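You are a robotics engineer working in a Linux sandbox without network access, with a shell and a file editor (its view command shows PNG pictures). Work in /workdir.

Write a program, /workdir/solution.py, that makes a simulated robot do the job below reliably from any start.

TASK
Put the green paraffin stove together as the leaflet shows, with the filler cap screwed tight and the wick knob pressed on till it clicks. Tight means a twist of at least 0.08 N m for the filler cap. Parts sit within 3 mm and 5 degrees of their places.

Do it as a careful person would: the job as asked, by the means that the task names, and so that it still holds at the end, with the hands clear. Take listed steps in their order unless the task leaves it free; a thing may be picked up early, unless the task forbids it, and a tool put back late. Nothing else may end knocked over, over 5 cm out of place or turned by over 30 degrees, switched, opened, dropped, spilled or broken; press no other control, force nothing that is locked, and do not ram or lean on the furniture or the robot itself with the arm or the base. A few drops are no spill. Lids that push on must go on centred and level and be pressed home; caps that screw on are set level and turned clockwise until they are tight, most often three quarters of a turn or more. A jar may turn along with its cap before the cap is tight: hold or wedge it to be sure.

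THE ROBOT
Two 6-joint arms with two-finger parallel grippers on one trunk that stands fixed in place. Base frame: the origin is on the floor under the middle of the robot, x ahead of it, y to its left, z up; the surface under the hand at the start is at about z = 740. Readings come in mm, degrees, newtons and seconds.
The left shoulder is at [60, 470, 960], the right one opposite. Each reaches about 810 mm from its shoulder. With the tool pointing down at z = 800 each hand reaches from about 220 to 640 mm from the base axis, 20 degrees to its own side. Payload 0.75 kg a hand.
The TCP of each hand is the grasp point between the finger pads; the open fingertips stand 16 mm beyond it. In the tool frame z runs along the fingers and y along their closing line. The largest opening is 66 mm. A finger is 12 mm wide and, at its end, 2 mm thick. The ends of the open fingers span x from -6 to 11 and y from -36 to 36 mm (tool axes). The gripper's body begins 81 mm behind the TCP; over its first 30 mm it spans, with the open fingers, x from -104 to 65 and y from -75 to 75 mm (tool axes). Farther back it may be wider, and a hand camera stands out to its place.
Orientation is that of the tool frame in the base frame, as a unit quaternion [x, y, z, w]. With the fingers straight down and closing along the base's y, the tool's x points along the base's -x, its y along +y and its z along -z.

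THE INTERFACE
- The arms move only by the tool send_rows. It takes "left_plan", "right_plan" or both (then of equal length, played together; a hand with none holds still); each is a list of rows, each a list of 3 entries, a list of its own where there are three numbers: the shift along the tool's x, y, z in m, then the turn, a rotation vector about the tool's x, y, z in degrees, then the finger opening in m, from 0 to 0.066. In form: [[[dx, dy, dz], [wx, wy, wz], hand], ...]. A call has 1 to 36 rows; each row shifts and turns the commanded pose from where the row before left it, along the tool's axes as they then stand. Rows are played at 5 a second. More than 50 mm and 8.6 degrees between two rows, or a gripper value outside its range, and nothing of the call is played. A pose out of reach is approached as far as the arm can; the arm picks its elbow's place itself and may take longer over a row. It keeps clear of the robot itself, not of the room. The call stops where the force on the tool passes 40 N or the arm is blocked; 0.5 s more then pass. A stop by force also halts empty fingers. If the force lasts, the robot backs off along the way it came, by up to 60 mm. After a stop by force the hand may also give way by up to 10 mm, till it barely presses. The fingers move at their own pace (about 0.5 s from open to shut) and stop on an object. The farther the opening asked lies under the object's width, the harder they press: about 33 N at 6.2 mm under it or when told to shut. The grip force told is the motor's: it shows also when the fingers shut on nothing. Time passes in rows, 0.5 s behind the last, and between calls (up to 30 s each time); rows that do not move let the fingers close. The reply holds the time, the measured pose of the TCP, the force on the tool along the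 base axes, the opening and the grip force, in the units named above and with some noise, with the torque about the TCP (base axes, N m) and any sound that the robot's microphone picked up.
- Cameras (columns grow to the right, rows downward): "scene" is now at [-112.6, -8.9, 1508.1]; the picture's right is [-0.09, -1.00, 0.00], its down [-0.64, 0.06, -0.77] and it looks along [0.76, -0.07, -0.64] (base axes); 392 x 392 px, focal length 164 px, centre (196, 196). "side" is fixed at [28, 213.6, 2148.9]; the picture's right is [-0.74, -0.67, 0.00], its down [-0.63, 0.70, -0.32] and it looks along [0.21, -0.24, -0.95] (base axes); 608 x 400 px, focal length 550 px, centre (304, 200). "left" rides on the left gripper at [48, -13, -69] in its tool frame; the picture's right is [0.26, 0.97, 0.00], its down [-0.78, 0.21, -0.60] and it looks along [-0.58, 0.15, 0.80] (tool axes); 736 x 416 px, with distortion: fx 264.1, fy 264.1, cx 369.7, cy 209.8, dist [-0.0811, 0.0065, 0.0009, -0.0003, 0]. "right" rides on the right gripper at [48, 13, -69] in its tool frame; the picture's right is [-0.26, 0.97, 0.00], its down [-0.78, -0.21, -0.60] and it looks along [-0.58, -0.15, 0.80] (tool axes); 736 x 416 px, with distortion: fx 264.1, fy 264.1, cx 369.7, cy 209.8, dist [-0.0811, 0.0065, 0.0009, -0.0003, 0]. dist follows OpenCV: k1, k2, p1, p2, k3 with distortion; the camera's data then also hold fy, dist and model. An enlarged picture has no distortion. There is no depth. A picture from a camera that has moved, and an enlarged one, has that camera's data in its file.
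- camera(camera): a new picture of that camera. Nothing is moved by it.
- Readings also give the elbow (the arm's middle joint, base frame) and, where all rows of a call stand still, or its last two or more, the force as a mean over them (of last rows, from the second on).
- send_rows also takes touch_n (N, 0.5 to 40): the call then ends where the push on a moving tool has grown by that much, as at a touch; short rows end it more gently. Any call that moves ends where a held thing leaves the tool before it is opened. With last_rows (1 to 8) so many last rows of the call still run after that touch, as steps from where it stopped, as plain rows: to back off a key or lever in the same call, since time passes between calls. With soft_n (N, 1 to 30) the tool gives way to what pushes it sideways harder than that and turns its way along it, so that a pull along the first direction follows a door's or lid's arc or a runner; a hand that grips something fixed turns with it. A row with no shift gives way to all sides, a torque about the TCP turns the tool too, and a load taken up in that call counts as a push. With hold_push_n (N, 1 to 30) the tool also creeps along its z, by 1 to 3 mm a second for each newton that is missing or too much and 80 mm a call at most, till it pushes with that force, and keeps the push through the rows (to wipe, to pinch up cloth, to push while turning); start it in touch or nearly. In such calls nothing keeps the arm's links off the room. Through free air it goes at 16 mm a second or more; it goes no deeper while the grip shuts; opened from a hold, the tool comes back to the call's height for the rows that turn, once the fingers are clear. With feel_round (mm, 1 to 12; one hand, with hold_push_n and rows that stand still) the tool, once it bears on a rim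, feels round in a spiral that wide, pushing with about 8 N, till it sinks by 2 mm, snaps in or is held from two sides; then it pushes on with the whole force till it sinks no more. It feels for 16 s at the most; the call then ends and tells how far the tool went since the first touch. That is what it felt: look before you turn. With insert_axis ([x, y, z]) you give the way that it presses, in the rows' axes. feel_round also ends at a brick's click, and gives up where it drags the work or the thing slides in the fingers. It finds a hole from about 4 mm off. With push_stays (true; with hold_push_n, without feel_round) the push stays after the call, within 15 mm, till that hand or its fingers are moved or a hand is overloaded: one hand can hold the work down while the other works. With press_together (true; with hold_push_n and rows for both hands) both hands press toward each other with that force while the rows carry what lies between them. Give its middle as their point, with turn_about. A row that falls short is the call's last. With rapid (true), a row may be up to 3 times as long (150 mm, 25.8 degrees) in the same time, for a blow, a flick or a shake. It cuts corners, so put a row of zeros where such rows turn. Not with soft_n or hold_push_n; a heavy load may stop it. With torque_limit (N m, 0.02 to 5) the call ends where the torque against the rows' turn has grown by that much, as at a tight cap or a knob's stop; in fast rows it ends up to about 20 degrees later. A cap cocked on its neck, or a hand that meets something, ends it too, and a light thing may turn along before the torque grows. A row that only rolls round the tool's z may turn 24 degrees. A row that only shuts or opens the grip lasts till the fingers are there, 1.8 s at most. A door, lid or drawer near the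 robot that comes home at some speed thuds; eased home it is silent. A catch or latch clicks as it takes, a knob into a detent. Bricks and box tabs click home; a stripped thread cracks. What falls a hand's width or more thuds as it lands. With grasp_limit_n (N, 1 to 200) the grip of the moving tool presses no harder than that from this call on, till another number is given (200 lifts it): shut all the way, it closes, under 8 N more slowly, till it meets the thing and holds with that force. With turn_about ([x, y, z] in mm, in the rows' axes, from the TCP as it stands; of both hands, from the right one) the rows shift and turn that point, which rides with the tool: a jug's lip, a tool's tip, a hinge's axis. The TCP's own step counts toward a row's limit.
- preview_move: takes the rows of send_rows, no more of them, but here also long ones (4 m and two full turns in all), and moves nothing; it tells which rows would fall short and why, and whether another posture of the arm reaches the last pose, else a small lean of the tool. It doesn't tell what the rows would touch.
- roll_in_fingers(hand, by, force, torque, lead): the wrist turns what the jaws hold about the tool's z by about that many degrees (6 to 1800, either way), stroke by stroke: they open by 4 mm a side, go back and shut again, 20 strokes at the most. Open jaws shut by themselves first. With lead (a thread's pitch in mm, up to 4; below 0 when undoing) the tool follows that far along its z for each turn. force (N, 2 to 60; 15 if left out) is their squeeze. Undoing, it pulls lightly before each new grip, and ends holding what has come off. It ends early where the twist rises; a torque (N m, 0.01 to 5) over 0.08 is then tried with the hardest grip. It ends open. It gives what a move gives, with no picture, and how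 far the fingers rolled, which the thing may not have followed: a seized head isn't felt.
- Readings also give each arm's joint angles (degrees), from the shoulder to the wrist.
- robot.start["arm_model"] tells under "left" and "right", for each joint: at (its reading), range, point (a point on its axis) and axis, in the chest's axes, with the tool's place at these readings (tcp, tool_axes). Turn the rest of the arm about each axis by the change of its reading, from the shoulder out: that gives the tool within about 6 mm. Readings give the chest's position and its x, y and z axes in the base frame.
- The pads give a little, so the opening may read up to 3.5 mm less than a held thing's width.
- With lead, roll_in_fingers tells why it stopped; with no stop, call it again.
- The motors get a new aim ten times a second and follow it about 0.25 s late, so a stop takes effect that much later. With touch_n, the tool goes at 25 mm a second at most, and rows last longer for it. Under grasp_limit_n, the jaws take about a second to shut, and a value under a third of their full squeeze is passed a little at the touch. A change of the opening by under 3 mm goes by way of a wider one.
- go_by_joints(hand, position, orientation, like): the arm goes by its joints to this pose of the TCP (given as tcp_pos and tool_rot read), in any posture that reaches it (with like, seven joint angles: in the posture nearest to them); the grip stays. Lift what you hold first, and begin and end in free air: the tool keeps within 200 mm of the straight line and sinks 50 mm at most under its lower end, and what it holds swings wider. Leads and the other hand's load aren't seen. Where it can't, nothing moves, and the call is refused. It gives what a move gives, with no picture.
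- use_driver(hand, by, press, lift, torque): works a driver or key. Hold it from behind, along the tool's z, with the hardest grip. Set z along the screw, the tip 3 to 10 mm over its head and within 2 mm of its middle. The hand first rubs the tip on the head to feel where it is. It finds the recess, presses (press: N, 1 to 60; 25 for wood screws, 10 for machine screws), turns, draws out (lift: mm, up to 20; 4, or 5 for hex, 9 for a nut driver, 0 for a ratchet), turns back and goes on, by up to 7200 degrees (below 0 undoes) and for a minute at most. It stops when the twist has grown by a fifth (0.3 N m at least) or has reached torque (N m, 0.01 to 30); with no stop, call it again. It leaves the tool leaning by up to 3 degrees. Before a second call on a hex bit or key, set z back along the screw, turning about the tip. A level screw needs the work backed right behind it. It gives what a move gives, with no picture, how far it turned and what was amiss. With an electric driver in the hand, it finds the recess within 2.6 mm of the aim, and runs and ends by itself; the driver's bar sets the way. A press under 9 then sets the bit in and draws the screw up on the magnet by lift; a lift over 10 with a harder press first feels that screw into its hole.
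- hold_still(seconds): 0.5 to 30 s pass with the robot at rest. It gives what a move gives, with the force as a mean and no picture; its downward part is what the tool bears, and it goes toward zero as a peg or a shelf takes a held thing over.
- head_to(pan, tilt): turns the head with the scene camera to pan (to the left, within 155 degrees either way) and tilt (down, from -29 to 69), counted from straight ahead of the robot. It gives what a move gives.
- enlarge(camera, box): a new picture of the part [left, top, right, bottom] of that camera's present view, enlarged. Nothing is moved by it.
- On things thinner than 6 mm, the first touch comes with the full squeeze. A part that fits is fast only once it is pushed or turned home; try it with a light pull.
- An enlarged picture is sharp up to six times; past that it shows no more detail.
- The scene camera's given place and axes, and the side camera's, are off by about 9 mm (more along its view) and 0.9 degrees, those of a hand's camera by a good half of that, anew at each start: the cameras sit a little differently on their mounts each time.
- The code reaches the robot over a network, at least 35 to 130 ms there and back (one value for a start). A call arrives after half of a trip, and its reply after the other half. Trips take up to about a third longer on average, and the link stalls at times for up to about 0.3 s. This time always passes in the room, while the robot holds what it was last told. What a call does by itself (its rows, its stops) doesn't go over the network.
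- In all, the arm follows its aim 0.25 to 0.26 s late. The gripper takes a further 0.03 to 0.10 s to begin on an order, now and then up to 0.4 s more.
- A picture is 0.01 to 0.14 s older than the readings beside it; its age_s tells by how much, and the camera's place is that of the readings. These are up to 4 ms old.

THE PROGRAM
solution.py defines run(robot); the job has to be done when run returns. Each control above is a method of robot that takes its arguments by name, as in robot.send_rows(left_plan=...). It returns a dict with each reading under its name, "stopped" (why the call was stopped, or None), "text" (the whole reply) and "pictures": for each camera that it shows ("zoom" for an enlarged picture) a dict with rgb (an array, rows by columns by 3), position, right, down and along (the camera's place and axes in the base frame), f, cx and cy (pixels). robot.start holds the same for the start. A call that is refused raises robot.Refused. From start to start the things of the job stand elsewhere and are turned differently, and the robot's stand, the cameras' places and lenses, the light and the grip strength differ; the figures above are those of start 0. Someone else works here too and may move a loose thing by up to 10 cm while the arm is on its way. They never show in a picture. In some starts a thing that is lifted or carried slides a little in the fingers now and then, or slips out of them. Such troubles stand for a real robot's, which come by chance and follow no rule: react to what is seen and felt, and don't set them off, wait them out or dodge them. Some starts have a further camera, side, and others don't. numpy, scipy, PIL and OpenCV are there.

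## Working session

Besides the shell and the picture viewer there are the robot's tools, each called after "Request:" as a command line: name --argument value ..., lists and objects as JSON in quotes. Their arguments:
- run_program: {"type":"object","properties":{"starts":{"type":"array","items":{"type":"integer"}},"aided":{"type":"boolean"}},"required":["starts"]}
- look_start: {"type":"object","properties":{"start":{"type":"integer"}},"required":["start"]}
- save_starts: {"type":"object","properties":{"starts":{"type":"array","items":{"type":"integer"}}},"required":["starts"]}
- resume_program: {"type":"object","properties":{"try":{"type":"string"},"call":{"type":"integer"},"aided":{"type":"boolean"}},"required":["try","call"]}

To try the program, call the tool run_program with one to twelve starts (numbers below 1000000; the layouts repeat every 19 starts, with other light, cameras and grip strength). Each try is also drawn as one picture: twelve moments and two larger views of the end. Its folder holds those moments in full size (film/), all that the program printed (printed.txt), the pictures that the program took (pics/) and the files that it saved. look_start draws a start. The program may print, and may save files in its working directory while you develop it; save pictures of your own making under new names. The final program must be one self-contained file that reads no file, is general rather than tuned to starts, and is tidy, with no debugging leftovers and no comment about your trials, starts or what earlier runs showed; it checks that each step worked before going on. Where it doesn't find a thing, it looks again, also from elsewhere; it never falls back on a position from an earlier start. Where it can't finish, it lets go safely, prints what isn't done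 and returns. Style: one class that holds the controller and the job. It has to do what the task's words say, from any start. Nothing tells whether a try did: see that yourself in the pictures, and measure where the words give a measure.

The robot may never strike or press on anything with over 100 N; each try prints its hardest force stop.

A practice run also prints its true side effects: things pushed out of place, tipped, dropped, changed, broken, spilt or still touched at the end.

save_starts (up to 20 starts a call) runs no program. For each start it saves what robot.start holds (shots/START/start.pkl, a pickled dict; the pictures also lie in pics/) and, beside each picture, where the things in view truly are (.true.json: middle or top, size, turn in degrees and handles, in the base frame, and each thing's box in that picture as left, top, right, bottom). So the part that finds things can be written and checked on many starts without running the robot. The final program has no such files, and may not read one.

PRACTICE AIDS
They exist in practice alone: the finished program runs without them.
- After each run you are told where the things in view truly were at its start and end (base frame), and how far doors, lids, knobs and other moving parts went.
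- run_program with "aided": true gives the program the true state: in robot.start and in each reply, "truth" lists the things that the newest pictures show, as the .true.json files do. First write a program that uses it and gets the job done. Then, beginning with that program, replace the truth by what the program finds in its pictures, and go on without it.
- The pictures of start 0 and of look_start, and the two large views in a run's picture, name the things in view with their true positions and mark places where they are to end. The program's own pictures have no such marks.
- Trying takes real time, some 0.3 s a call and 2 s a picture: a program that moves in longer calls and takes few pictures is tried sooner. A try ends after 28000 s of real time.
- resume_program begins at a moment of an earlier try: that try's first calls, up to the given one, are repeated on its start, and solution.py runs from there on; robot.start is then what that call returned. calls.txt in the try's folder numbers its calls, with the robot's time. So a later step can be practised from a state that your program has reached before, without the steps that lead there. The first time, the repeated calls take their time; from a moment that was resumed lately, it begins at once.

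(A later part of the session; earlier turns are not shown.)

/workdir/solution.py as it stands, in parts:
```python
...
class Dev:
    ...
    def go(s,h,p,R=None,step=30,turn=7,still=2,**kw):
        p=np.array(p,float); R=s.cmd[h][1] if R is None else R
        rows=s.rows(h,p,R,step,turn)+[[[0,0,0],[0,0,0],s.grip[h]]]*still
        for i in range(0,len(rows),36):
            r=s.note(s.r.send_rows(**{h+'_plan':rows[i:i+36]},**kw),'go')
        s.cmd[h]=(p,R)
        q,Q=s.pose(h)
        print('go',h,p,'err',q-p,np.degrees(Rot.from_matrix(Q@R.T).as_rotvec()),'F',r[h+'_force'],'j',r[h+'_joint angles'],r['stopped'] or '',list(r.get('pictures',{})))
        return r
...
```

View /workdir/tmp/a.png

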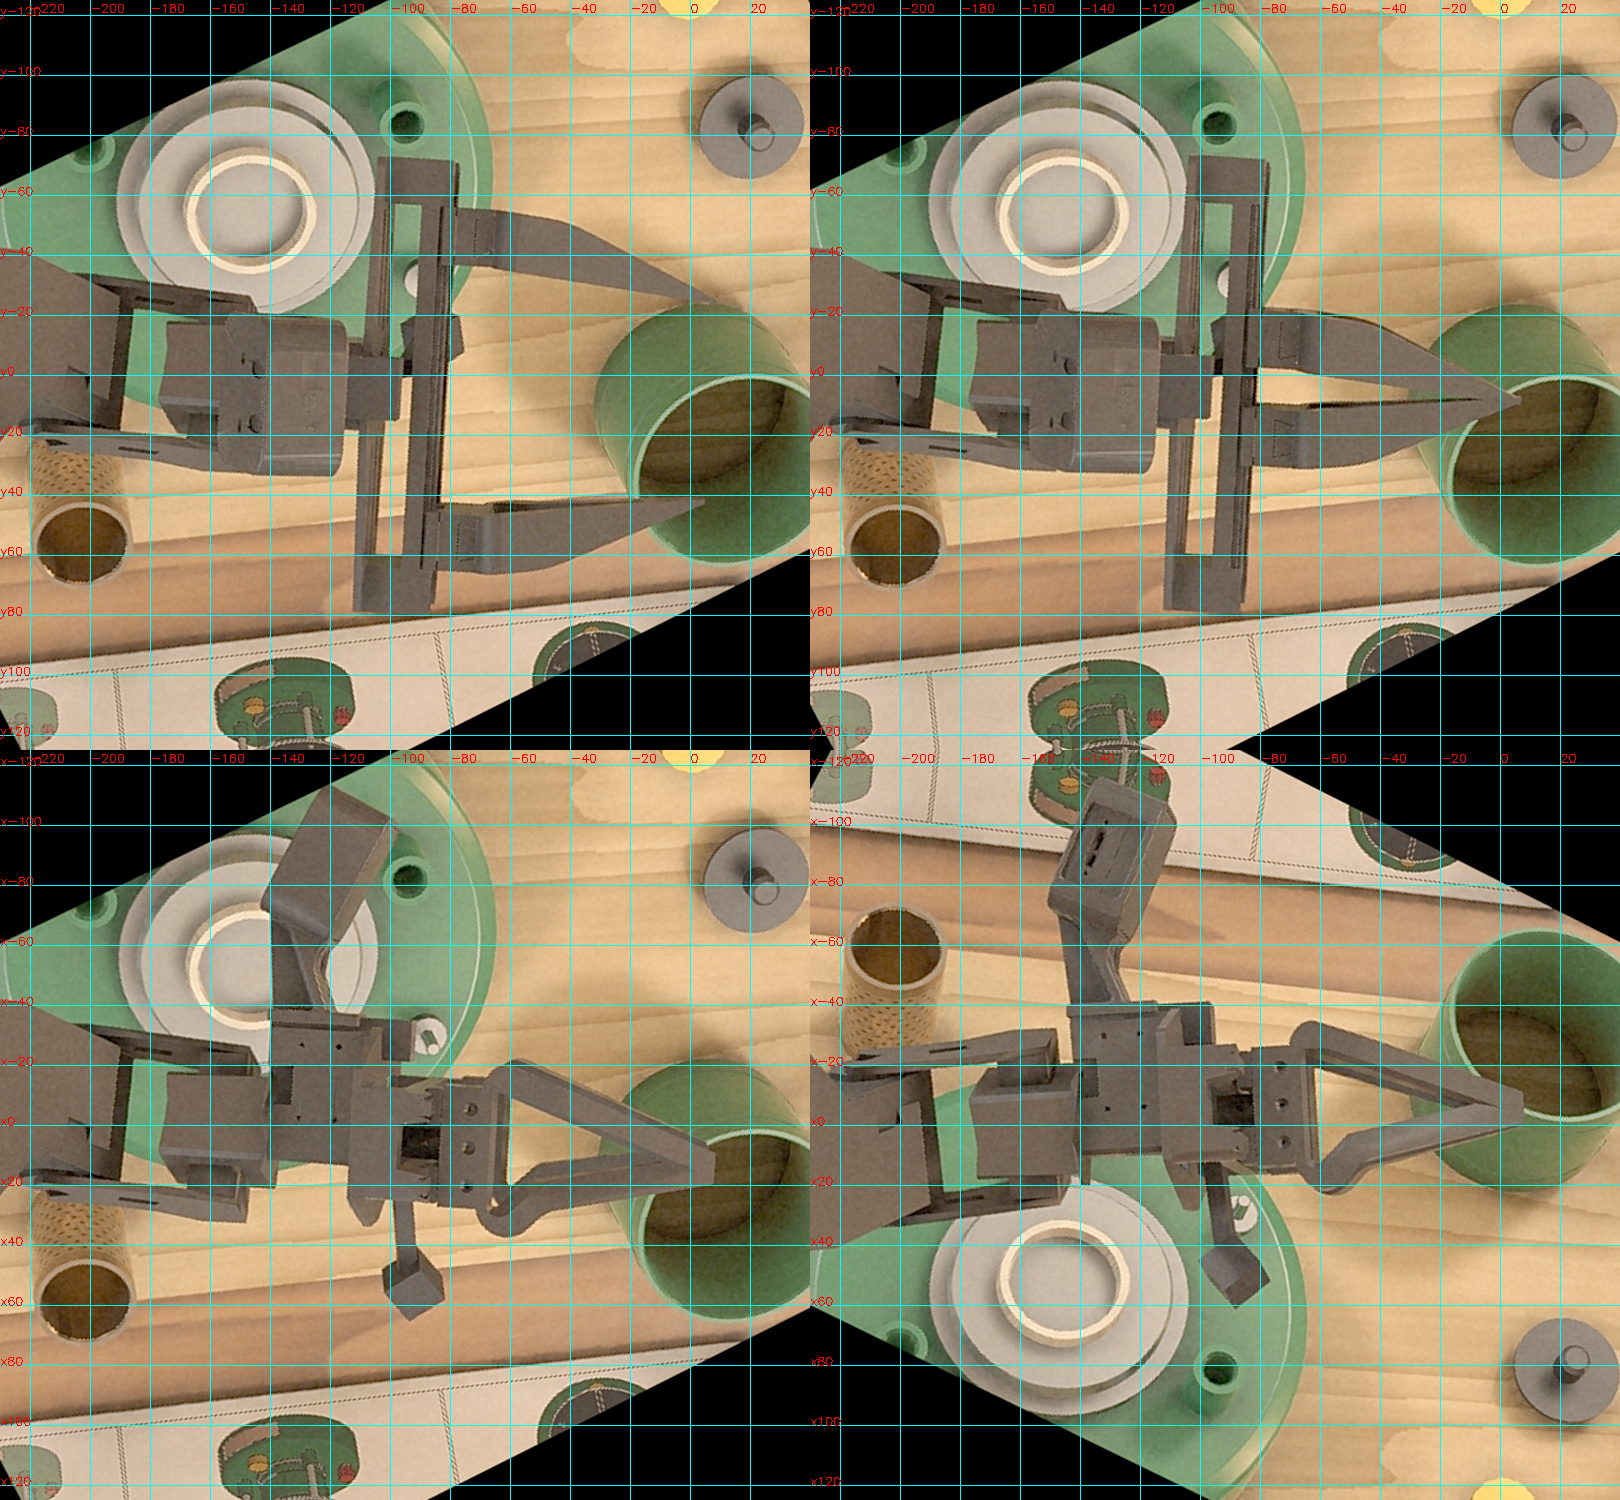

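View /workdir/tmp/b.png

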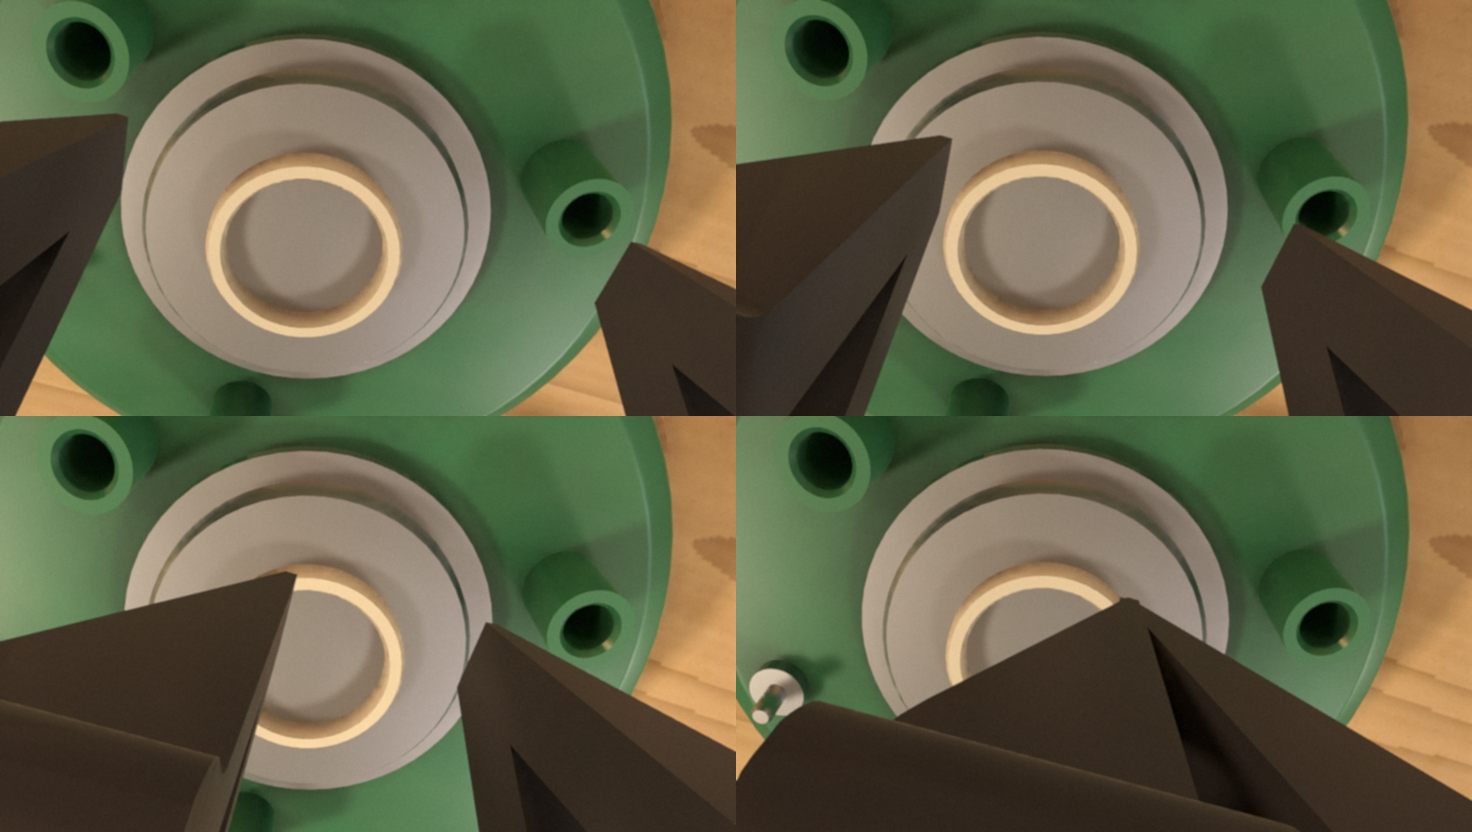

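```bash
cd /workdir; mkdir -p src; cat > src/00_head.py <<'EOF'
"""Assembles the paraffin wick stove in the order of its leaflet.

Lengths are in mm and angles in degrees; poses are 4 x 4 matrices in the base frame.
The arms first calibrate themselves on the tank.  Each part is then found with a hand
camera, measured again in the fingers, lowered onto its seat and looked at once more.
"""
from types import SimpleNamespace as Record

import cv2
import numpy as np

UP = np.array([0.0, 0.0, 1.0])


def turn(axis, angle):
    """Rotation about the x, y or z axis (0, 1, 2)."""
    c, s = np.cos(np.radians(angle)), np.sin(np.radians(angle))
    i, j = (axis + 1) % 3, (axis + 2) % 3
    R = np.eye(3)
    R[i, i], R[j, j], R[j, i], R[i, j] = c, c, s, -s
    return R


def from_rotvec(w):
    return cv2.Rodrigues(np.radians(np.array(w, float)))[0]


def to_rotvec(R):
    w = np.array([R[2, 1] - R[1, 2], R[0, 2] - R[2, 0], R[1, 0] - R[0, 1]]) / 2
    sine = np.linalg.norm(w)
    return np.degrees(w * np.arctan2(sine, (np.trace(R) - 1) / 2) / max(sine, 1e-12))


def from_quaternion(q):
    v, w = np.array(q[:3], float), q[3]
    return from_rotvec(unit(v) * 2 * np.degrees(np.arctan2(np.linalg.norm(v), w)))


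def unit(v):
    return v / np.maximum(np.linalg.norm(v, axis=-1, keepdims=True), 1e-12)


def angle_between(a, b):
    return np.degrees(np.arctan2(np.linalg.norm(np.cross(a, b)), np.dot(a, b)))


def swing(a, b):
    """The smallest rotation that takes direction a to direction b."""
    return from_rotvec(unit(np.cross(a, b)) * angle_between(a, b))


def pose(R=None, p=(0, 0, 0)):
    T = np.eye(4)
    T[:3, 3] = p
    if R is not None:
        T[:3, :3] = R
    return T


def inverse(T):
    return pose(T[:3, :3].T, -T[:3, :3].T @ T[:3, 3])


def apply(T, points):
    return np.asarray(points, float) @ T[:3, :3].T + T[:3, 3]


def nudge(d):
    """Pose from a shift and a rotation vector."""
    return pose(from_rotvec(d[3:]), d[:3])


def difference(A, B):
    """The nudge that takes A to B, in A's axes."""
    D = inverse(A) @ B
    return np.r_[D[:3, 3], to_rotvec(D[:3, :3])]


def lifted(T, height):
    return pose(p=UP * height) @ T


def ring(count, phase=0.0):
    a = np.radians(phase) + np.arange(count) * 2 * np.pi / count
    return np.c_[np.cos(a), np.sin(a), np.zeros(count)]


def tube(radius, low, high, bore=0.0, at=(0.0, 0.0), edges="ts"):
    """An upright cylinder; edges names those to look for: top, inner top, bottom, sides."""
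    return Record(radius=radius, low=low, high=high, bore=bore, at=np.r_[at, 0.0], edges=edges)


EOF
cat > src/10_const.py <<'EOF'
# The arm: link lengths, usable joint ranges, and how far each joint rests behind its
# command after turning forward (first row) or backward (second row).
SHOULDER, UPPER_ARM, FOREARM, WRIST = (60.0, 470.0, 960.0), (59.55, 0.0, 300.0), 300.0, 200.0
TOOL_AXES = np.array([[0.0, 0, 1], [0, 1, 0], [-1, 0, 0]])
TOOL_DOWN = np.diag([-1.0, 1, -1])
JOINT_LOW = np.array([-60.0, -70, 24, -110, 16, -168])
JOINT_HIGH = np.array([110.0, 66, 150, 110, 112, 168])
JOINT_LAG = np.array([[-0.2, -0.6, -0.45, -0.3, -0.35, -0.3], [0.2, 1.4, 0.45, 0.3, 0.35, 0.3]])
PARKED = np.array([5.0, -25, 105, 0, 95, 5])
FULL_OPENING = 66.0

# The tank, from the middle of its foot; x points from the filler neck to the far socket.
NECK, SPINDLE = (-81.6, 1.3), (41.5, -71.9)
SOCKETS = [tuple(72.0 * e[:2]) for e in ring(3)]
TANK = [tube(104.0, 0, 54, edges="t"), tube(96.0, 54, 60, edges=""),
        tube(52.0, 60, 66, edges="t"), tube(45.0, 66, 74, edges="t"),
        tube(25.5, 74, 81, 22.5, edges="ti"),
        tube(11.5, 60, 74, 9.1, NECK, "ti"),
        tube(8.1, 60, 66, 0, SPINDLE, "t"), tube(3.0, 66, 80, 0, SPINDLE, "")]
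TANK += [tube(10.5, 60, 88, 7.3, at, "ti") for at in SOCKETS]
BOARD_THICKNESS = 12.0


class Trouble(Exception):
    """A step that can't be done or didn't work."""


EOF
cat > src/20_arm.py <<'EOF'
class StoveAssembler:
    def __init__(self, robot):
        self.robot = robot
        self.reply = robot.start
        self.random = np.random.default_rng(0)
        self.arms = [self.make_arm("left", -1), self.make_arm("right", 1)]
        self.tank = None
        self.parts = []

    # ------------------------------------------------------------------ kinematics

    def make_arm(self, name, side):
        start = self.robot.start
        model = start["arm_model"][name]
        tool = pose(np.array(model["tool_axes"]).T, start[name + "_tcp_pos"])
        tool[:3, :3] = from_rotvec(to_rotvec(tool[:3, :3] @ TOOL_DOWN)) @ TOOL_DOWN
        mount = inverse(tool) @ self.given_pose(start["pictures"][name])
        arm = Record(name=name, side=side, opening=FULL_OPENING, lens=start["pictures"][name],
                     shoulder=np.array(SHOULDER) * [1, -side, 1], given_mount=mount, mount=mount,
                     offsets=np.zeros(6), base=np.eye(4), held=None, grip=None)
        arm.command = self.joints(arm)
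        return arm

    @staticmethod
    def given_pose(picture):
        u, _, vt = np.linalg.svd(np.array([picture[k] for k in ("right", "down", "along")]).T)
        return pose(u @ vt, picture["position"])

    @staticmethod
    def forward(arm, q):
        """Tool pose of the ideal arm."""
        R = turn(2, arm.side * q[0]) @ turn(1, q[1])
        elbow = arm.shoulder + R @ UPPER_ARM
        R = R @ turn(1, q[2] - 90)
        wrist = elbow + R[:, 0] * FOREARM
        R = R @ turn(0, arm.side * q[3]) @ turn(1, q[4]) @ turn(0, arm.side * q[5])
        return pose(R @ TOOL_AXES, wrist + R[:, 0] * WRIST)

    @staticmethod
    def backward(arm, T):
        """Joint angles of the ideal arm, elbow up; None beyond its reach."""
        w = T[:3, 3] - WRIST * T[:3, 2] - arm.shoulder
        span, upper = np.linalg.norm(w), np.linalg.norm(UPPER_ARM)
        if not 50 < span < upper + FOREARM:
            return None
        crook = np.arctan2(UPPER_ARM[0], UPPER_ARM[2])
        at_shoulder = np.arccos((upper ** 2 + span ** 2 - FOREARM ** 2) / (2 * upper * span))
        at_elbow = np.arccos((upper ** 2 + FOREARM ** 2 - span ** 2) / (2 * upper * FOREARM))
        q = np.degrees([np.arctan2(w[1], w[0]),
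                        np.arctan2(np.hypot(w[0], w[1]), w[2]) - at_shoulder - crook,
                        np.pi - at_elbow + crook])
        M = (turn(2, q[0]) @ turn(1, q[1] + q[2] - 90)).T @ T[:3, :3] @ TOOL_AXES.T
        wrist = np.degrees([np.arctan2(M[1, 0], -M[2, 0]), np.arccos(np.clip(M[0, 0], -1, 1)),
                            np.arctan2(M[0, 1], M[0, 2])])
        return np.r_[q, wrist] * [arm.side, 1, 1, arm.side, 1, arm.side]

    def joints(self, arm):
        """The joint readings, refined by the finer reading of the tool's pose."""
        q = np.delete(np.array(self.reply[arm.name + "_joint angles"], float), 2)
        R = self.forward(arm, q)[:3, :3]
        R = R @ from_rotvec(to_rotvec(R.T @ from_quaternion(self.reply[arm.name + "_tool_rot"])) / 2)
        fine = self.backward(arm, pose(R, self.reply[arm.name + "_tcp_pos"]))
        return fine if fine is not None and np.abs(fine - q).max() < 2 else q

    def tool(self, arm, q=None):
        """Where the tool truly is at these joint readings."""
        return arm.base @ self.forward(arm, (self.joints(arm) if q is None else q) + arm.offsets)

    def solve(self, arm, T, margin=0.0):
        """Joint readings that truly put the tool at T; None if out of the usable range."""
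        q = self.backward(arm, inverse(arm.base) @ T)
        if q is None:
            return None
        q = q - arm.offsets
        return q if np.all(q > JOINT_LOW + margin) and np.all(q < JOINT_HIGH - margin) else None

    # ---------------------------------------------------------------------- motion

    def play(self, arm, commands, rest=1, **options):
        """Sends the arm through these joint commands; returns why it stopped, if it did."""
        poses = [self.forward(arm, q) for q in [arm.command] + list(commands)]
        steps = []
        for A, B in zip(poses, poses[1:]):
            d = difference(A, B)
            count = int(max(np.linalg.norm(d[:3]) / 48, np.linalg.norm(d[3:]) / 8.4)) + 1
            steps += [(from_rotvec(d[3:] * k / count).T @ d[:3] / count, d[3:] / count)
                      for k in range(count)]
        steps += [(np.zeros(3), np.zeros(3))] * rest
        rows = [[(shift / 1000).tolist(), w.tolist(), arm.opening / 1000] for shift, w in steps]
        for first in range(0, len(rows), 36):
            self.reply = self.robot.send_rows(**{arm.name + "_plan": rows[first:first + 36]}, **options)
            if self.reply["stopped"]:
                arm.command = self.joints(arm)
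                return self.reply["stopped"]
        if len(commands):
            arm.command = commands[-1]
        return None

    def follow(self, arm, path, rest=1, **options):
        """Moves along a path of joint readings, leading each joint through its friction."""
        last = self.joints(arm)
        lag = np.clip(last - arm.command, *JOINT_LAG)
        commands = []
        for q in path:
            share = np.clip(np.abs(q - last) / 0.3, 0, 1)
            lag = lag + share * (np.where(q > last, *JOINT_LAG) - lag)
            commands.append(q - lag)
            last = q
        return self.play(arm, commands, rest, **options)

    def sweep(self, arm, corners, pace=30.0):
        """Path that runs straight in joint space from corner to corner."""
        path = []
        for a, b in zip(corners, corners[1:]):
            d = difference(self.forward(arm, a), self.forward(arm, b))
            count = int(max(np.linalg.norm(d[:3]), 4.5 * np.linalg.norm(d[3:]),
                            4.5 * np.abs(b - a).max()) / pace) + 1
            path += [a + (b - a) * k / count for k in range(1, count + 1)]
        return path

    def line(self, arm, A, B, pace=15.0):
        """Path on which the tool goes straight from A to B; None if it leaves the reach."""
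        w, shift = to_rotvec(B[:3, :3] @ A[:3, :3].T), B[:3, 3] - A[:3, 3]
        count = int(max(np.linalg.norm(shift), 3 * np.linalg.norm(w)) / pace) + 1
        path = [self.solve(arm, pose(from_rotvec(w * s) @ A[:3, :3], A[:3, 3] + shift * s), -5)
                for s in np.arange(1, count + 1) / count]
        return None if any(q is None for q in path) else path

    def anchor(self, arm):
        """Makes the robot's commanded pose known again, by commanding it outright."""
        arm.command = self.joints(arm)
        T = self.forward(arm, arm.command)
        w = to_rotvec(T[:3, :3] @ TOOL_DOWN)
        half = np.radians(np.linalg.norm(w)) / 2
        (x, y, z), s = unit(w) * np.sin(half), np.cos(half)
        self.reply = self.robot.go_by_joints(
            hand=arm.name, position=T[:3, 3].tolist(), orientation=[-z, s, x, -y],
            like=np.insert(arm.command, 2, 0.0).tolist())

    def set_fingers(self, arm, opening, **options):
        """Opens or shuts the fingers; returns the width that they came to."""
        arm.opening = float(np.clip(opening, 0, FULL_OPENING))
        self.play(arm, [], rest=3, **options)
        return self.reply[arm.name + "_gripper_width"]

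    def step_to(self, arm, T):
        """One closed-loop step towards a tool pose close by."""
        goal, q = self.solve(arm, T, -6), self.joints(arm)
        if goal is None:
            raise Trouble("a pose is out of the %s arm's reach" % arm.name)
        error, lag = goal - q, q - arm.command
        needed = 0.7 * np.where(error > 0, *JOINT_LAG)
        short = np.where(error > 0, lag > needed, lag < needed)
        lag = lag + short * np.clip(np.abs(error) / 0.15, 0, 1) * (needed - lag)
        return self.play(arm, [goal - lag], rest=0)

EOF
cat > src/30_see.py <<'EOF'
    # -------------------------------------------------------------------- pictures

    def snap(self, arm, points=None):
        """Picture of the hand camera, enlarged on these points or showing all it can."""
        height, width = arm.lens["rgb"].shape[:2]
        low, high = np.zeros(2), np.array([width, height], float)
        if points is not None:
            c = apply(inverse(self.tool(arm) @ arm.mount), points)
            x = np.clip(c[:, :2] / np.maximum(c[:, 2:], 5), -1.6, 1.6)
            r2 = (x ** 2).sum(1, keepdims=True)
            k1, k2 = arm.lens.get("dist", (0, 0))[:2]
            u = x * (1 + k1 * r2 + k2 * r2 ** 2) * arm.lens["f"] + [arm.lens["cx"], arm.lens["cy"]]
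            u = np.clip(u, low, high)
            half = high / 2 * np.clip((np.ptp(u, axis=0) / high).max(), 1 / 5, 1)
            middle = np.clip((u.min(0) + u.max(0)) / 2, half, high - half)
            low, high = middle - half, middle + half
        shot = self.robot.enlarge(camera=arm.name, box=[int(round(v)) for v in np.r_[low, high]])
        view = self.prepare(shot["pictures"]["zoom"])
        view.arm, view.opening = arm, self.reply[arm.name + "_gripper_width"]
        view.q = self.backward(arm, view.pose @ inverse(arm.given_mount))
        if view.q is None:
            view.q = self.joints(arm)
        view.tool = self.tool(arm, view.q)
        view.pose = view.tool @ arm.mount
        return view

    def prepare(self, picture):
        image = cv2.GaussianBlur(np.asarray(picture["rgb"], np.float32), (0, 0), 0.8)
        green = (image[..., 1] - image[..., 0]) / (image.sum(2) + 40)
        return Record(image=image, green=green, f=picture["f"], pose=self.given_pose(picture),
                      centre=np.array([picture["cx"], picture["cy"]]) - 0.5,
                      size=np.array(image.shape[1::-1]), arm=None, edge_maps=None)

    @staticmethod
    def pixels(view, points, T=None):
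        """Where points (given in frame T) show in a view."""
        c = apply(inverse(view.pose) if T is None else inverse(view.pose) @ T, points)
        return c[..., :2] / np.maximum(c[..., 2:], 1.0) * view.f + view.centre

    @staticmethod
    def inside(view, u, margin=3):
        return np.all((u > margin) & (u < view.size - 1 - margin), axis=-1)

    @staticmethod
    def sample(image, u):
        u = np.asarray(u, np.float32)
        flat = u.reshape(-1, u.shape[-2], 2)
        values = cv2.remap(image, flat, None, cv2.INTER_LINEAR, borderMode=cv2.BORDER_REPLICATE)
        return values.reshape(u.shape[:-1] + image.shape[2:])

    # ---------------------------------------------------------- outlines and fitting

    @staticmethod
    def behind_tubes(points, eye, tubes):
        """Which points these tubes hide from the eye (all in the tubes' frame)."""
        hidden = np.zeros(len(points), bool)
        ray = eye - points
        rise = np.where(np.abs(ray[:, 2]) < 1e-6, 1e-6, ray[:, 2])
        flat = np.maximum((ray[:, :2] ** 2).sum(1), 1e-9)
        for t in tubes:
            ends = np.sort([(t.low + 0.05 - points[:, 2]) / rise, (t.high - 0.05 - points[:, 2]) / rise], 0)
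            first, last = np.maximum(ends[0], 0), np.minimum(ends[1], 1)
            start = points[:, :2] - t.at[:2]
            nearest = np.clip(-(start * ray[:, :2]).sum(1) / flat, first, last)
            r = [np.linalg.norm(start + s[:, None] * ray[:, :2], axis=1) for s in (nearest, first, last)]
            hidden |= (first < last) & (r[0] < t.radius - 0.1) & (np.maximum(r[1], r[2]) > t.bore + 0.1)
        return hidden

    @staticmethod
    def behind_fingers(view, points):
        """Which points (base frame) the view's own fingers hide."""
        hidden = np.zeros(len(points), bool)
        if view.arm is None:
            return hidden
        to_tool = inverse(view.tool)
        for side in (-1, 1):
            fold = lambda p: apply(to_tool, p) * [1, side, 1] - [0, view.opening / 2, 0]
            here, there = (fold(p) @ FINGER_FACES[:, :3].T - FINGER_FACES[:, 3]
                           for p in (points, view.pose[:3, 3]))
            cross = here / np.where(np.abs(here - there) < 1e-9, 1e-9, here - there)
            enter = np.where((here > 0) & (there <= 0), cross, 0).max(1)
            leave = np.where((here <= 0) & (there > 0), cross, 1).min(1)
            hidden |= (enter < leave) & ~((here > 0) & (there > 0)).any(1)
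        return hidden

    def outline(self, shape, T, view, screens=()):
        """Points and directions, in its own frame, of the edges that a shape at T shows."""
        eye = apply(inverse(T), view.pose[:3, 3])
        points, along = [], []
        for t in shape.tubes:
            for code, r, z in (("t", t.radius, t.high), ("i", t.bore, t.high), ("b", t.radius, t.low)):
                if code in t.edges:
                    e = ring(int(14 + 7 * np.sqrt(r)))
                    points.append(t.at + r * e + UP * z)
                    along.append(np.cross(UP, e))
            to_eye = (eye - t.at)[:2]
            if "s" in t.edges and np.linalg.norm(to_eye) > 1.2 * t.radius:
                spread = np.degrees(np.arccos(t.radius / np.linalg.norm(to_eye)))
                count = int(3 + (t.high - t.low) / 3.5)
                heights = t.low + (t.high - t.low) * (np.arange(count) + 0.5) / count
                for angle in (-spread, spread):
                    foot = t.at + t.radius * turn(2, angle) @ unit(np.r_[to_eye, 0])
                    points.append(foot + np.outer(heights, UP))
                    along.append(np.tile(UP, (count, 1)))
        for a, b in shape.lines:
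            count = int(4 + np.linalg.norm(b - a) / 2.5)
            points.append(a + np.outer((np.arange(count) + 0.5) / count, b - a))
            along.append(np.tile(unit(b - a), (count, 1)))
        points, along = np.concatenate(points), np.concatenate(along)
        world = apply(T, points)
        seen = self.inside(view, self.pixels(view, world)) & ~self.behind_tubes(points, eye, shape.tubes)
        if shape.tubes:
            seen &= ~self.behind_fingers(view, world)
        for other, S in screens:
            seen &= ~self.behind_tubes(apply(inverse(S), world), apply(inverse(S), view.pose[:3, 3]), other.tubes)
        return points[seen], along[seen]

    def normals(self, view, points, along, T):
        u = self.pixels(view, points, T)
        tangent = unit(self.pixels(view, points + 0.1 * along, T) - u)
        return u, np.c_[tangent[:, 1], -tangent[:, 0]]

    def find_edges(self, view, u, normal, reach):
        """Offsets and strengths of the four clearest edges on each normal."""
        s = np.arange(-int(2 * reach) - 3, int(2 * reach) + 4) / 2
        tangent = np.c_[-normal[:, 1], normal[:, 0]]
        left, middle, right = (self.sample(view.image, (u + o * tangent)[:, None] + s[:, None] * normal[:, None])
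                               for o in (-1.5, 0, 1.5))
        mean = (left + middle + right) / 3
        across = np.linalg.norm(mean[:, 4:] - mean[:, :-4], axis=2)
        sideways = np.linalg.norm(right - left, axis=2)[:, 3:-3] / 1.5
        a, b, c = across[:, :-2], across[:, 1:-1], across[:, 2:]
        strength = np.where((b >= a) & (b > c), np.maximum(b - 1.2 * sideways - 2, 0), 0)
        offset = s[3:-3] + 0.25 * (a - c) / np.minimum(a - 2 * b + c, -1e-6)
        best = np.argsort(-strength, axis=1)[:, :4]
        return np.take_along_axis(offset, best, 1), np.take_along_axis(strength, best, 1)

    def refine(self, shape, T, views, prior, spread, reaches=(2.0, 1.2, 0.7, 0.5), screens=()):
        """Pulls a shape's pose onto the edges in the views; spread is the doubt about the prior."""
        stiffness = np.diag(1 / np.square(spread)) if np.ndim(spread) == 1 else np.linalg.inv(spread)
        pivot = pose(p=shape.pivot)
        fit = Record(pose=T, support=0.0, count=0, information=np.zeros((6, 6)))
        for reach in reaches:
            blocks = []
            for view in views:
                points, along = self.outline(shape, fit.pose, view, screens)
                if len(points) < 8:
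                    continue
                u, normal = self.normals(view, points, along, fit.pose)
                scale = view.f / np.linalg.norm(apply(fit.pose, points) - view.pose[:3, 3], axis=1)
                window = np.maximum(reach * scale, 1.8)
                offset, strength = self.find_edges(view, u, normal, window.max())
                J = np.stack([((self.pixels(view, points - shape.pivot, fit.pose @ pivot @ nudge(e)) - u)
                               * normal).sum(1) / 0.01 for e in 0.01 * np.eye(6)], 1)
                blocks.append((J, offset, strength / (strength + 12), window, 0.45 + 0.1 * scale))
            if not blocks:
                break
            J, offset, clarity, window, noise = (np.concatenate(b) for b in zip(*blocks))
            strayed, d = difference(prior @ pivot, fit.pose @ pivot), np.zeros(6)
            for share in (0.6, 0.45, 0.3, 0.25, 0.2):
                miss = offset - (J @ d)[:, None]
                weight = clarity / (1 + (miss / np.maximum(share * window, noise)[:, None]) ** 2) ** 2
                pick = weight.argmax(1)[:, None]
                weight, found = (np.take_along_axis(v, pick, 1)[:, 0] for v in (weight, offset))
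                weighted = J.T * (weight / (2 * noise) ** 2)
                fit.information = weighted @ J
                d = np.linalg.solve(fit.information + stiffness, weighted @ found - stiffness @ strayed)
            fit.pose = fit.pose @ pivot @ nudge(d) @ inverse(pivot)
            on_edge = (np.abs(offset - (J @ d)[:, None]) < 1.5 * noise[:, None]) * np.minimum(2.5 * clarity, 1)
            fit.support, fit.count = on_edge.max(1).mean(), len(J)
        return fit

EOF
cat > src/40_cal.py <<'EOF'
    # ----------------------------------------------------------------- calibration

    def ortho(self, view, image, height, corner, shape, step):
        """A picture laid onto a level plane, and the mask of what it covers."""
        x, y = np.meshgrid(*(corner[k] + step * np.arange(shape[k]) for k in (0, 1)), indexing="ij")
        points = np.dstack([x, y, np.full(x.shape, height)])
        u = self.pixels(view, points)
        return self.sample(image, u), self.inside(view, u), points

    def spot_tank(self, view, floor, around, reach):
        """Rough place of the tank, a green disc with a bare middle, and how well it matches."""
        step, half = 4.0, 31
        size = int(reach / step) + half
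        corner = np.array(around[:2]) - step * size
        green, covered, _ = self.ortho(view, view.green, floor + 62, corner, (2 * size + 1,) * 2, step)
        r = step * np.hypot(*np.mgrid[-half:half + 1, -half:half + 1])
        zones = [(r < 46, -0.4), ((r > 60) & (r < 98), 0.5), ((r > 110) & (r < 122), -0.1)]
        template = sum(weight * zone / zone.sum() for zone, weight in zones).astype(np.float32)
        greenness = (np.clip((green - 0.015) / 0.02, -1, 1) * covered).astype(np.float32)
        score = cv2.matchTemplate(greenness, template, cv2.TM_CCORR)
        peak = np.unravel_index(score.argmax(), score.shape)
        return np.r_[corner + step * (np.array(peak) + half), floor], score.max()

    def find_tank(self):
        """Finds the tank roughly with the head camera, turning the head if need be."""
        floor = 740.0 + BOARD_THICKNESS
        for pan, tilt in ((5, 52), (35, 50), (-30, 50), (0, 35)):
            self.reply = self.robot.head_to(pan=pan, tilt=tilt)
            size = self.robot.start["pictures"]["scene"]["rgb"].shape[0]
            shot = self.robot.enlarge(camera="scene", box=[size // 4] * 2 + [3 * size // 4] * 2)
            place, score = self.spot_tank(self.prepare(shot["pictures"]["zoom"]), floor, (480, 0), 520)
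            if score > 0.55:
                self.tank = pose(p=place)
                return
        raise Trouble("the tank isn't to be seen")

    def aim(self, arm, target, R, distance):
        """Tool pose of orientation R whose camera sees the target between the fingertips."""
        sight = R @ arm.mount[:3, :3] @ unit(np.array([0.05, -0.27, 1]) * [-arm.side, 1, 1])
        return pose(R, target - distance * sight - R @ arm.mount[:3, 3]), sight

    def calibration_postures(self, arm, count):
        """Postures, as unlike each other as may be, that look at the tank from safely above."""
        target, found = apply(self.tank, [0, 0, 65]), []
        for _ in range(6000):
            heading, lean, roll = self.random.uniform([-180, 0, -180], [180, 50, 180])
            R = turn(2, heading) @ turn(1, lean) @ turn(2, roll) @ TOOL_DOWN
            distance = self.random.uniform(190, 420)
            T, sight = self.aim(arm, target, R, distance)
            q = self.solve(arm, T, 6)
            if q is not None and sight[2] < -0.55 and self.clearance(arm, T, cautious=True) > 35:
                found.append((distance, q))
        if len(found) < count:
            raise Trouble("the %s hand can't get a look at the tank" % arm.name)
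        found = np.array([q for _, q in sorted(found, key=lambda f: f[0])[:max(len(found) // 2, count)]])
        scaled = found * [1.5, 1, 0.7, 1, 0.8, 0.3]
        chosen = [np.abs(found[:, 3:6:2]).sum(1).argmin()]
        while len(chosen) < count:
            chosen.append(np.linalg.norm(scaled[:, None] - scaled[chosen], axis=2).min(1).argmax())
        return sorted(found[chosen], key=lambda q: q[5])

    def sight_tank(self, arm, doubt):
        """Fits the tank in a new picture, however far off the arm's model still is."""
        edge = apply(self.tank, np.r_[ring(12) * (108 + doubt) + UP * 50, ring(12) * 85 + UP * 90])
        view = self.snap(arm, edge)
        place, score = self.spot_tank(view, self.tank[2, 3], self.tank[:3, 3], 90)
        start, fits = pose(self.tank[:3, :3], place), []
        for yaw in (0, -7, 7, -14, 14) + tuple(range(20, 345, 8)):
            T = start @ pose(turn(2, yaw))
            fits.append(self.refine(TANK_SHAPE, T, [view], T, [20, 20, 20, 6, 6, 6],
                                    (9, 7, 5, 4, 3, 2, 1.5, 1, 0.6, 0.5)))
            if fits[-1].support > 0.75 or score < 0.3:
                break
        return view, max(fits, key=lambda fit: fit.support)

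    def calibrate(self):
        """Finds the joints' true zeros, the cameras' true mounts and the tank's pose."""
        self.sightings, self.rough_tank, self.model = [], self.tank, np.zeros(40)
        for arm in self.arms:
            good = 0
            for q in self.calibration_postures(arm, 11):
                self.travel(arm, q, cautious=True)
                view, fit = self.sight_tank(arm, 45 if good < 3 else 12)
                if fit.support > 0.62 and fit.count > 200:
                    good += 1
                    self.add_sighting(view, fit, TANK_SHAPE)
            if good < 5:
                raise Trouble("the %s hand camera can't make out the tank" % arm.name)
            self.travel(arm, PARKED, cautious=True)

    def add_sighting(self, view, fit, shape):
        pivot = pose(p=shape.pivot)
        doubt = np.linalg.inv(fit.information + 1e-4 * np.eye(6)) + np.diag(np.square([0.25] * 3 + [0.08] * 3))
        self.sightings.append(Record(arm=view.arm, q=view.q, shape=shape, pivot=pivot,
                                     seen=inverse(view.pose) @ fit.pose @ pivot,
                                     whiten=np.linalg.inv(np.linalg.cholesky(doubt))))
        self.adjust()

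    def set_model(self, x):
        self.tank = self.rough_tank @ pose(turn(2, x[3]), x[:3])
        for arm, v in zip(self.arms, x[4:].reshape(2, 18)):
            arm.offsets, arm.mount = v[:6], arm.given_mount @ nudge(v[6:12])
            arm.base = pose(p=arm.shoulder) @ nudge(v[12:]) @ pose(p=-arm.shoulder)

    def misfits(self, x):
        self.set_model(x)
        return np.array([s.whiten @ difference(
            (self.tool(s.arm, s.q) if s.shape is TANK_SHAPE else np.eye(4)) @ s.arm.mount @ s.seen,
            (self.tank if s.shape is TANK_SHAPE else np.eye(4)) @ s.pivot) for s in self.sightings])

    def adjust(self):
        """Robust least squares of the model over all sightings."""
        per_arm = [1.5, 1.0, 1.2, 3, 2.5, 3] + [4, 4, 6, 1.2, 1.2, 1.2] + [1.5, 1.5, 1.5, 0.15, 0.15, 0.1]
        stiffness = np.diag(1 / np.square([40, 40, 10, 8] + 2 * per_arm))
        x = self.model
        for step in range(5):
            r = self.misfits(x)
            if step in (0, 2):
                J = np.stack([(self.misfits(x + e) - r).ravel() / 0.01 for e in 0.01 * np.eye(40)], 1)
            weight = np.repeat(1 / (1 + (r ** 2).sum(1) / 16) if step > 1 else np.ones(len(r)), 6)
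            x = x - np.linalg.solve((J.T * weight) @ J + stiffness, (J.T * weight) @ r.ravel() + stiffness @ x)
        self.model = x
        self.set_model(x)

EOF
cat > src/15_shapes.py <<'EOF'
def solid(tubes, pivot, lines=()):
    return Record(tubes=tubes, pivot=UP * pivot, lines=[np.array(line, float) for line in lines])


TANK_SHAPE = solid(TANK, 70)

# A finger as half spaces (normal, offset), in the tool's axes from its inner face.
FINGER_FACES = np.array([[0, 0, 1, 17.0], [0, -1, 0, 0.3], [0, 1, 0.36, 9.0], [0, 1, 0, 23.0],
                         [1, 0, 0.26, 13.5], [-1, 0, 0.36, 10.5], [0, 0, -1, 72.0]])


def block(x, y, z, step=9.0):
    axes = [np.linspace(a, b, int((b - a) / step) + 2) for a, b in (x, y, z)]
    grid = np.stack(np.meshgrid(*axes), -1).reshape(-1, 3)
    return grid[np.any((grid == grid.min(0)) | (grid == grid.max(0)), axis=1)]


HAND_POINTS = np.concatenate([block((-20, 20), (-76, 76), (-102, -70), 13), block((20, 63), (-24, 24), (-96, -70), 13),
                              block((-112, -55), (-26, 26), (-135, -92), 18), block((-38, 32), (-32, 32), (-215, -102), 24)])


EOF
cat > src/50_plan.py <<'EOF'
    def clearance(self, arm, T, cautious=False):
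        p = apply(inverse(self.tank) @ T, np.r_[HAND_POINTS[::3], [[0, 35, 16], [0, -35, 16]]])
        return min(p[:, 2].min() - 115, (205 + 0.4 * p[:, 2] - p[:, 0]).min())

    def travel(self, arm, goal, cautious=False):
        q = self.joints(arm)
        for up in (0, 4, 8, 12, 16, 20):
            d = np.array([0, -up, 0, 0, 0, 0])
            path = self.sweep(arm, [q, q + d, goal + d, goal])
            if self.tank is None or min(self.clearance(arm, self.tool(arm, p)) for p in path) > 30:
                break
        self.follow(arm, path, rest=2)

EOF
cat > dev/dev_tail.py <<'EOF'

# ---- development aids
import pickle, time, traceback
np.set_printoptions(precision=2, suppress=True, linewidth=170)
class DevBase(StoveAssembler):
    def __init__(s, robot):
        s.views=[]; s.k=0; s.truth=robot.start.get('truth')
        super().__init__(robot)
    def snap(s, arm, points=None):
        v=super().snap(arm, points); v.n=s.robot._n; s.views.append(v); return v
    def draw(s, view, items, name):
        im=np.clip(view.image,0,255).astype('u1').copy()
        for shape,T,col in items:
            p,_=s.outline(shape,T,view)
            for u in s.pixels(view,p,T): cv2.circle(im,tuple(int(v*16) for v in u),16,col,-1,cv2.LINE_AA,4)
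        s.k+=1; cv2.putText(im,name,(4,14),0,0.5,(255,255,0)); cv2.imwrite('o%03d_%s.jpg'%(s.k,name.split()[0]),im[...,::-1])
    def dump(s):
        pickle.dump(dict(views=[dict(image=v.image.astype('u1'),f=v.f,centre=v.centre,pose=v.pose,tool=v.tool,q=v.q,arm=v.arm.name,opening=v.opening,tag=getattr(v,'tag',None)) for v in s.views if getattr(v,'tag',None)],
            tank=s.tank,model=getattr(s,'model',None),mounts={a.name:a.mount for a in s.arms},given={a.name:a.given_mount for a in s.arms}),open('dump.pkl','wb'))
EOF
cat > dev/e1.py <<'EOF'
def run(robot):
    s=DevBase(robot); t0=time.time()
    for a in s.arms:
        q=s.joints(a); s.anchor(a); print('anchor',s.joints(a)-q, s.reply['time_s'])
        s.travel(a,PARKED)
    s.find_tank(); print('tank',s.tank[:3,3])
    add=s.add_sighting
    def add2(view,fit,shape):
        print('%.2f/%d'%(fit.support,fit.count),end=' '); add(view,fit,shape)
    s.add_sighting=add2
    s.calibrate(); print('\n',s.model[:4],s.tank[:3,3]); print(s.model[4:].reshape(2,18)); print(np.linalg.norm(s.misfits(s.model),axis=1), time.time()-t0)
    for a in s.arms:
        q=s.solve(a,pose(turn(2,a.side*45)@turn(1,10)@TOOL_DOWN,[s.tank[0,3]-40,-a.side*170,950]))
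        s.travel(a,q)
        for g in(30,48,66):
            s.set_fingers(a,g); v=s.snap(a,apply(s.tool(a),block((-12,16),(-48,48),(-15,20)))); v.tag=('finger',g)
        s.travel(a,PARKED)
    for th in s.truth:
        if th['name'] in('stove tank','stove work board','stove leaflet') or (th['name']=='stove post' and th['centre'][0]>s.tank[0,3]-70): continue
        c=np.array(th['centre']); a=s.arms[0 if c[1]>0 else 1]; hd=np.degrees(np.arctan2(*(c-a.shoulder)[1::-1])); n=0; size=np.array(th['size'])
        for roll,lean in[(0,20),(80,-10),(-80,10),(0,0),(40,10),(-40,10),(0,35)]:
            for dist in(130,160,190,220,260,300):
                T,_=s.aim(a,c,turn(2,hd+roll)@turn(1,-lean)@TOOL_DOWN,dist+size.max()/2); q=s.solve(a,T)
                if q is not None and s.clearance(a,T)>12: break
            else: continue
            s.travel(a,q); v=s.snap(a,c+block(*[(-x/2-5,x/2+5) for x in size],step=500)); v.tag=(th['name'],th['centre'],th['yaw']); n+=1
            if n==3: break
        s.travel(a,PARKED)
    s.dump()
EOF
cat > dev/mk.sh <<'EOF'
#!/bin/bash
cd /workdir; cat src/[0-8]*.py dev/dev_tail.py "$@" > solution.py; python3 -c "import ast;ast.parse(open('solution.py').read())"
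EOF
chmod +x dev/mk.sh; dev/mk.sh dev/e1.py; python3 - <<'EOF'
import runpy,pickle,types,numpy as np
g=runpy.run_path('/workdir/solution.py')
for s in (0,9,10):
    r=types.SimpleNamespace(start=pickle.load(open(f'/workdir/shots/{s}/start.pkl','rb')))
    S=g['DevBase'](r); print([a.given_mount[:3,3] for a in S.arms],S.arms[0].command)
    S.tank=g['pose'](p={0:[425,-30,752],9:[475,270,752],10:[525,20,752]}[s])
    for a in S.arms: print(np.ptp(S.calibration_postures(a,11),axis=0))
EOF
```

```text
[array([ 47.87, -12.59, -68.77]), array([ 47.77,  12.48, -69.54])] [55.94 37.06 44.17  0.1  99.62 55.84]
[ 55.55  47.12  80.09 114.56  65.07 320.55]
[ 56.7   53.82  85.02 111.45  73.44 314.55]
[array([ 47.96, -12.73, -68.83]), array([ 47.68,  12.65, -69.6 ])] [28.21  0.52 97.77 -0.12 82.19 28.06]
[ 64.87  67.76  96.76 122.75  81.72 307.14]
[ 24.72  13.14  31.5   64.14  31.96 219.98]
[array([ 48.02, -12.45, -68.43]), array([ 47.81,  12.82, -69.54])] [55.09 32.96 48.92  0.04 98.98 55.09]
[ 52.32  41.62  67.52  97.29  68.02 313.87]
[ 48.58  41.05  74.84 101.82  67.75 297.5 ]
```

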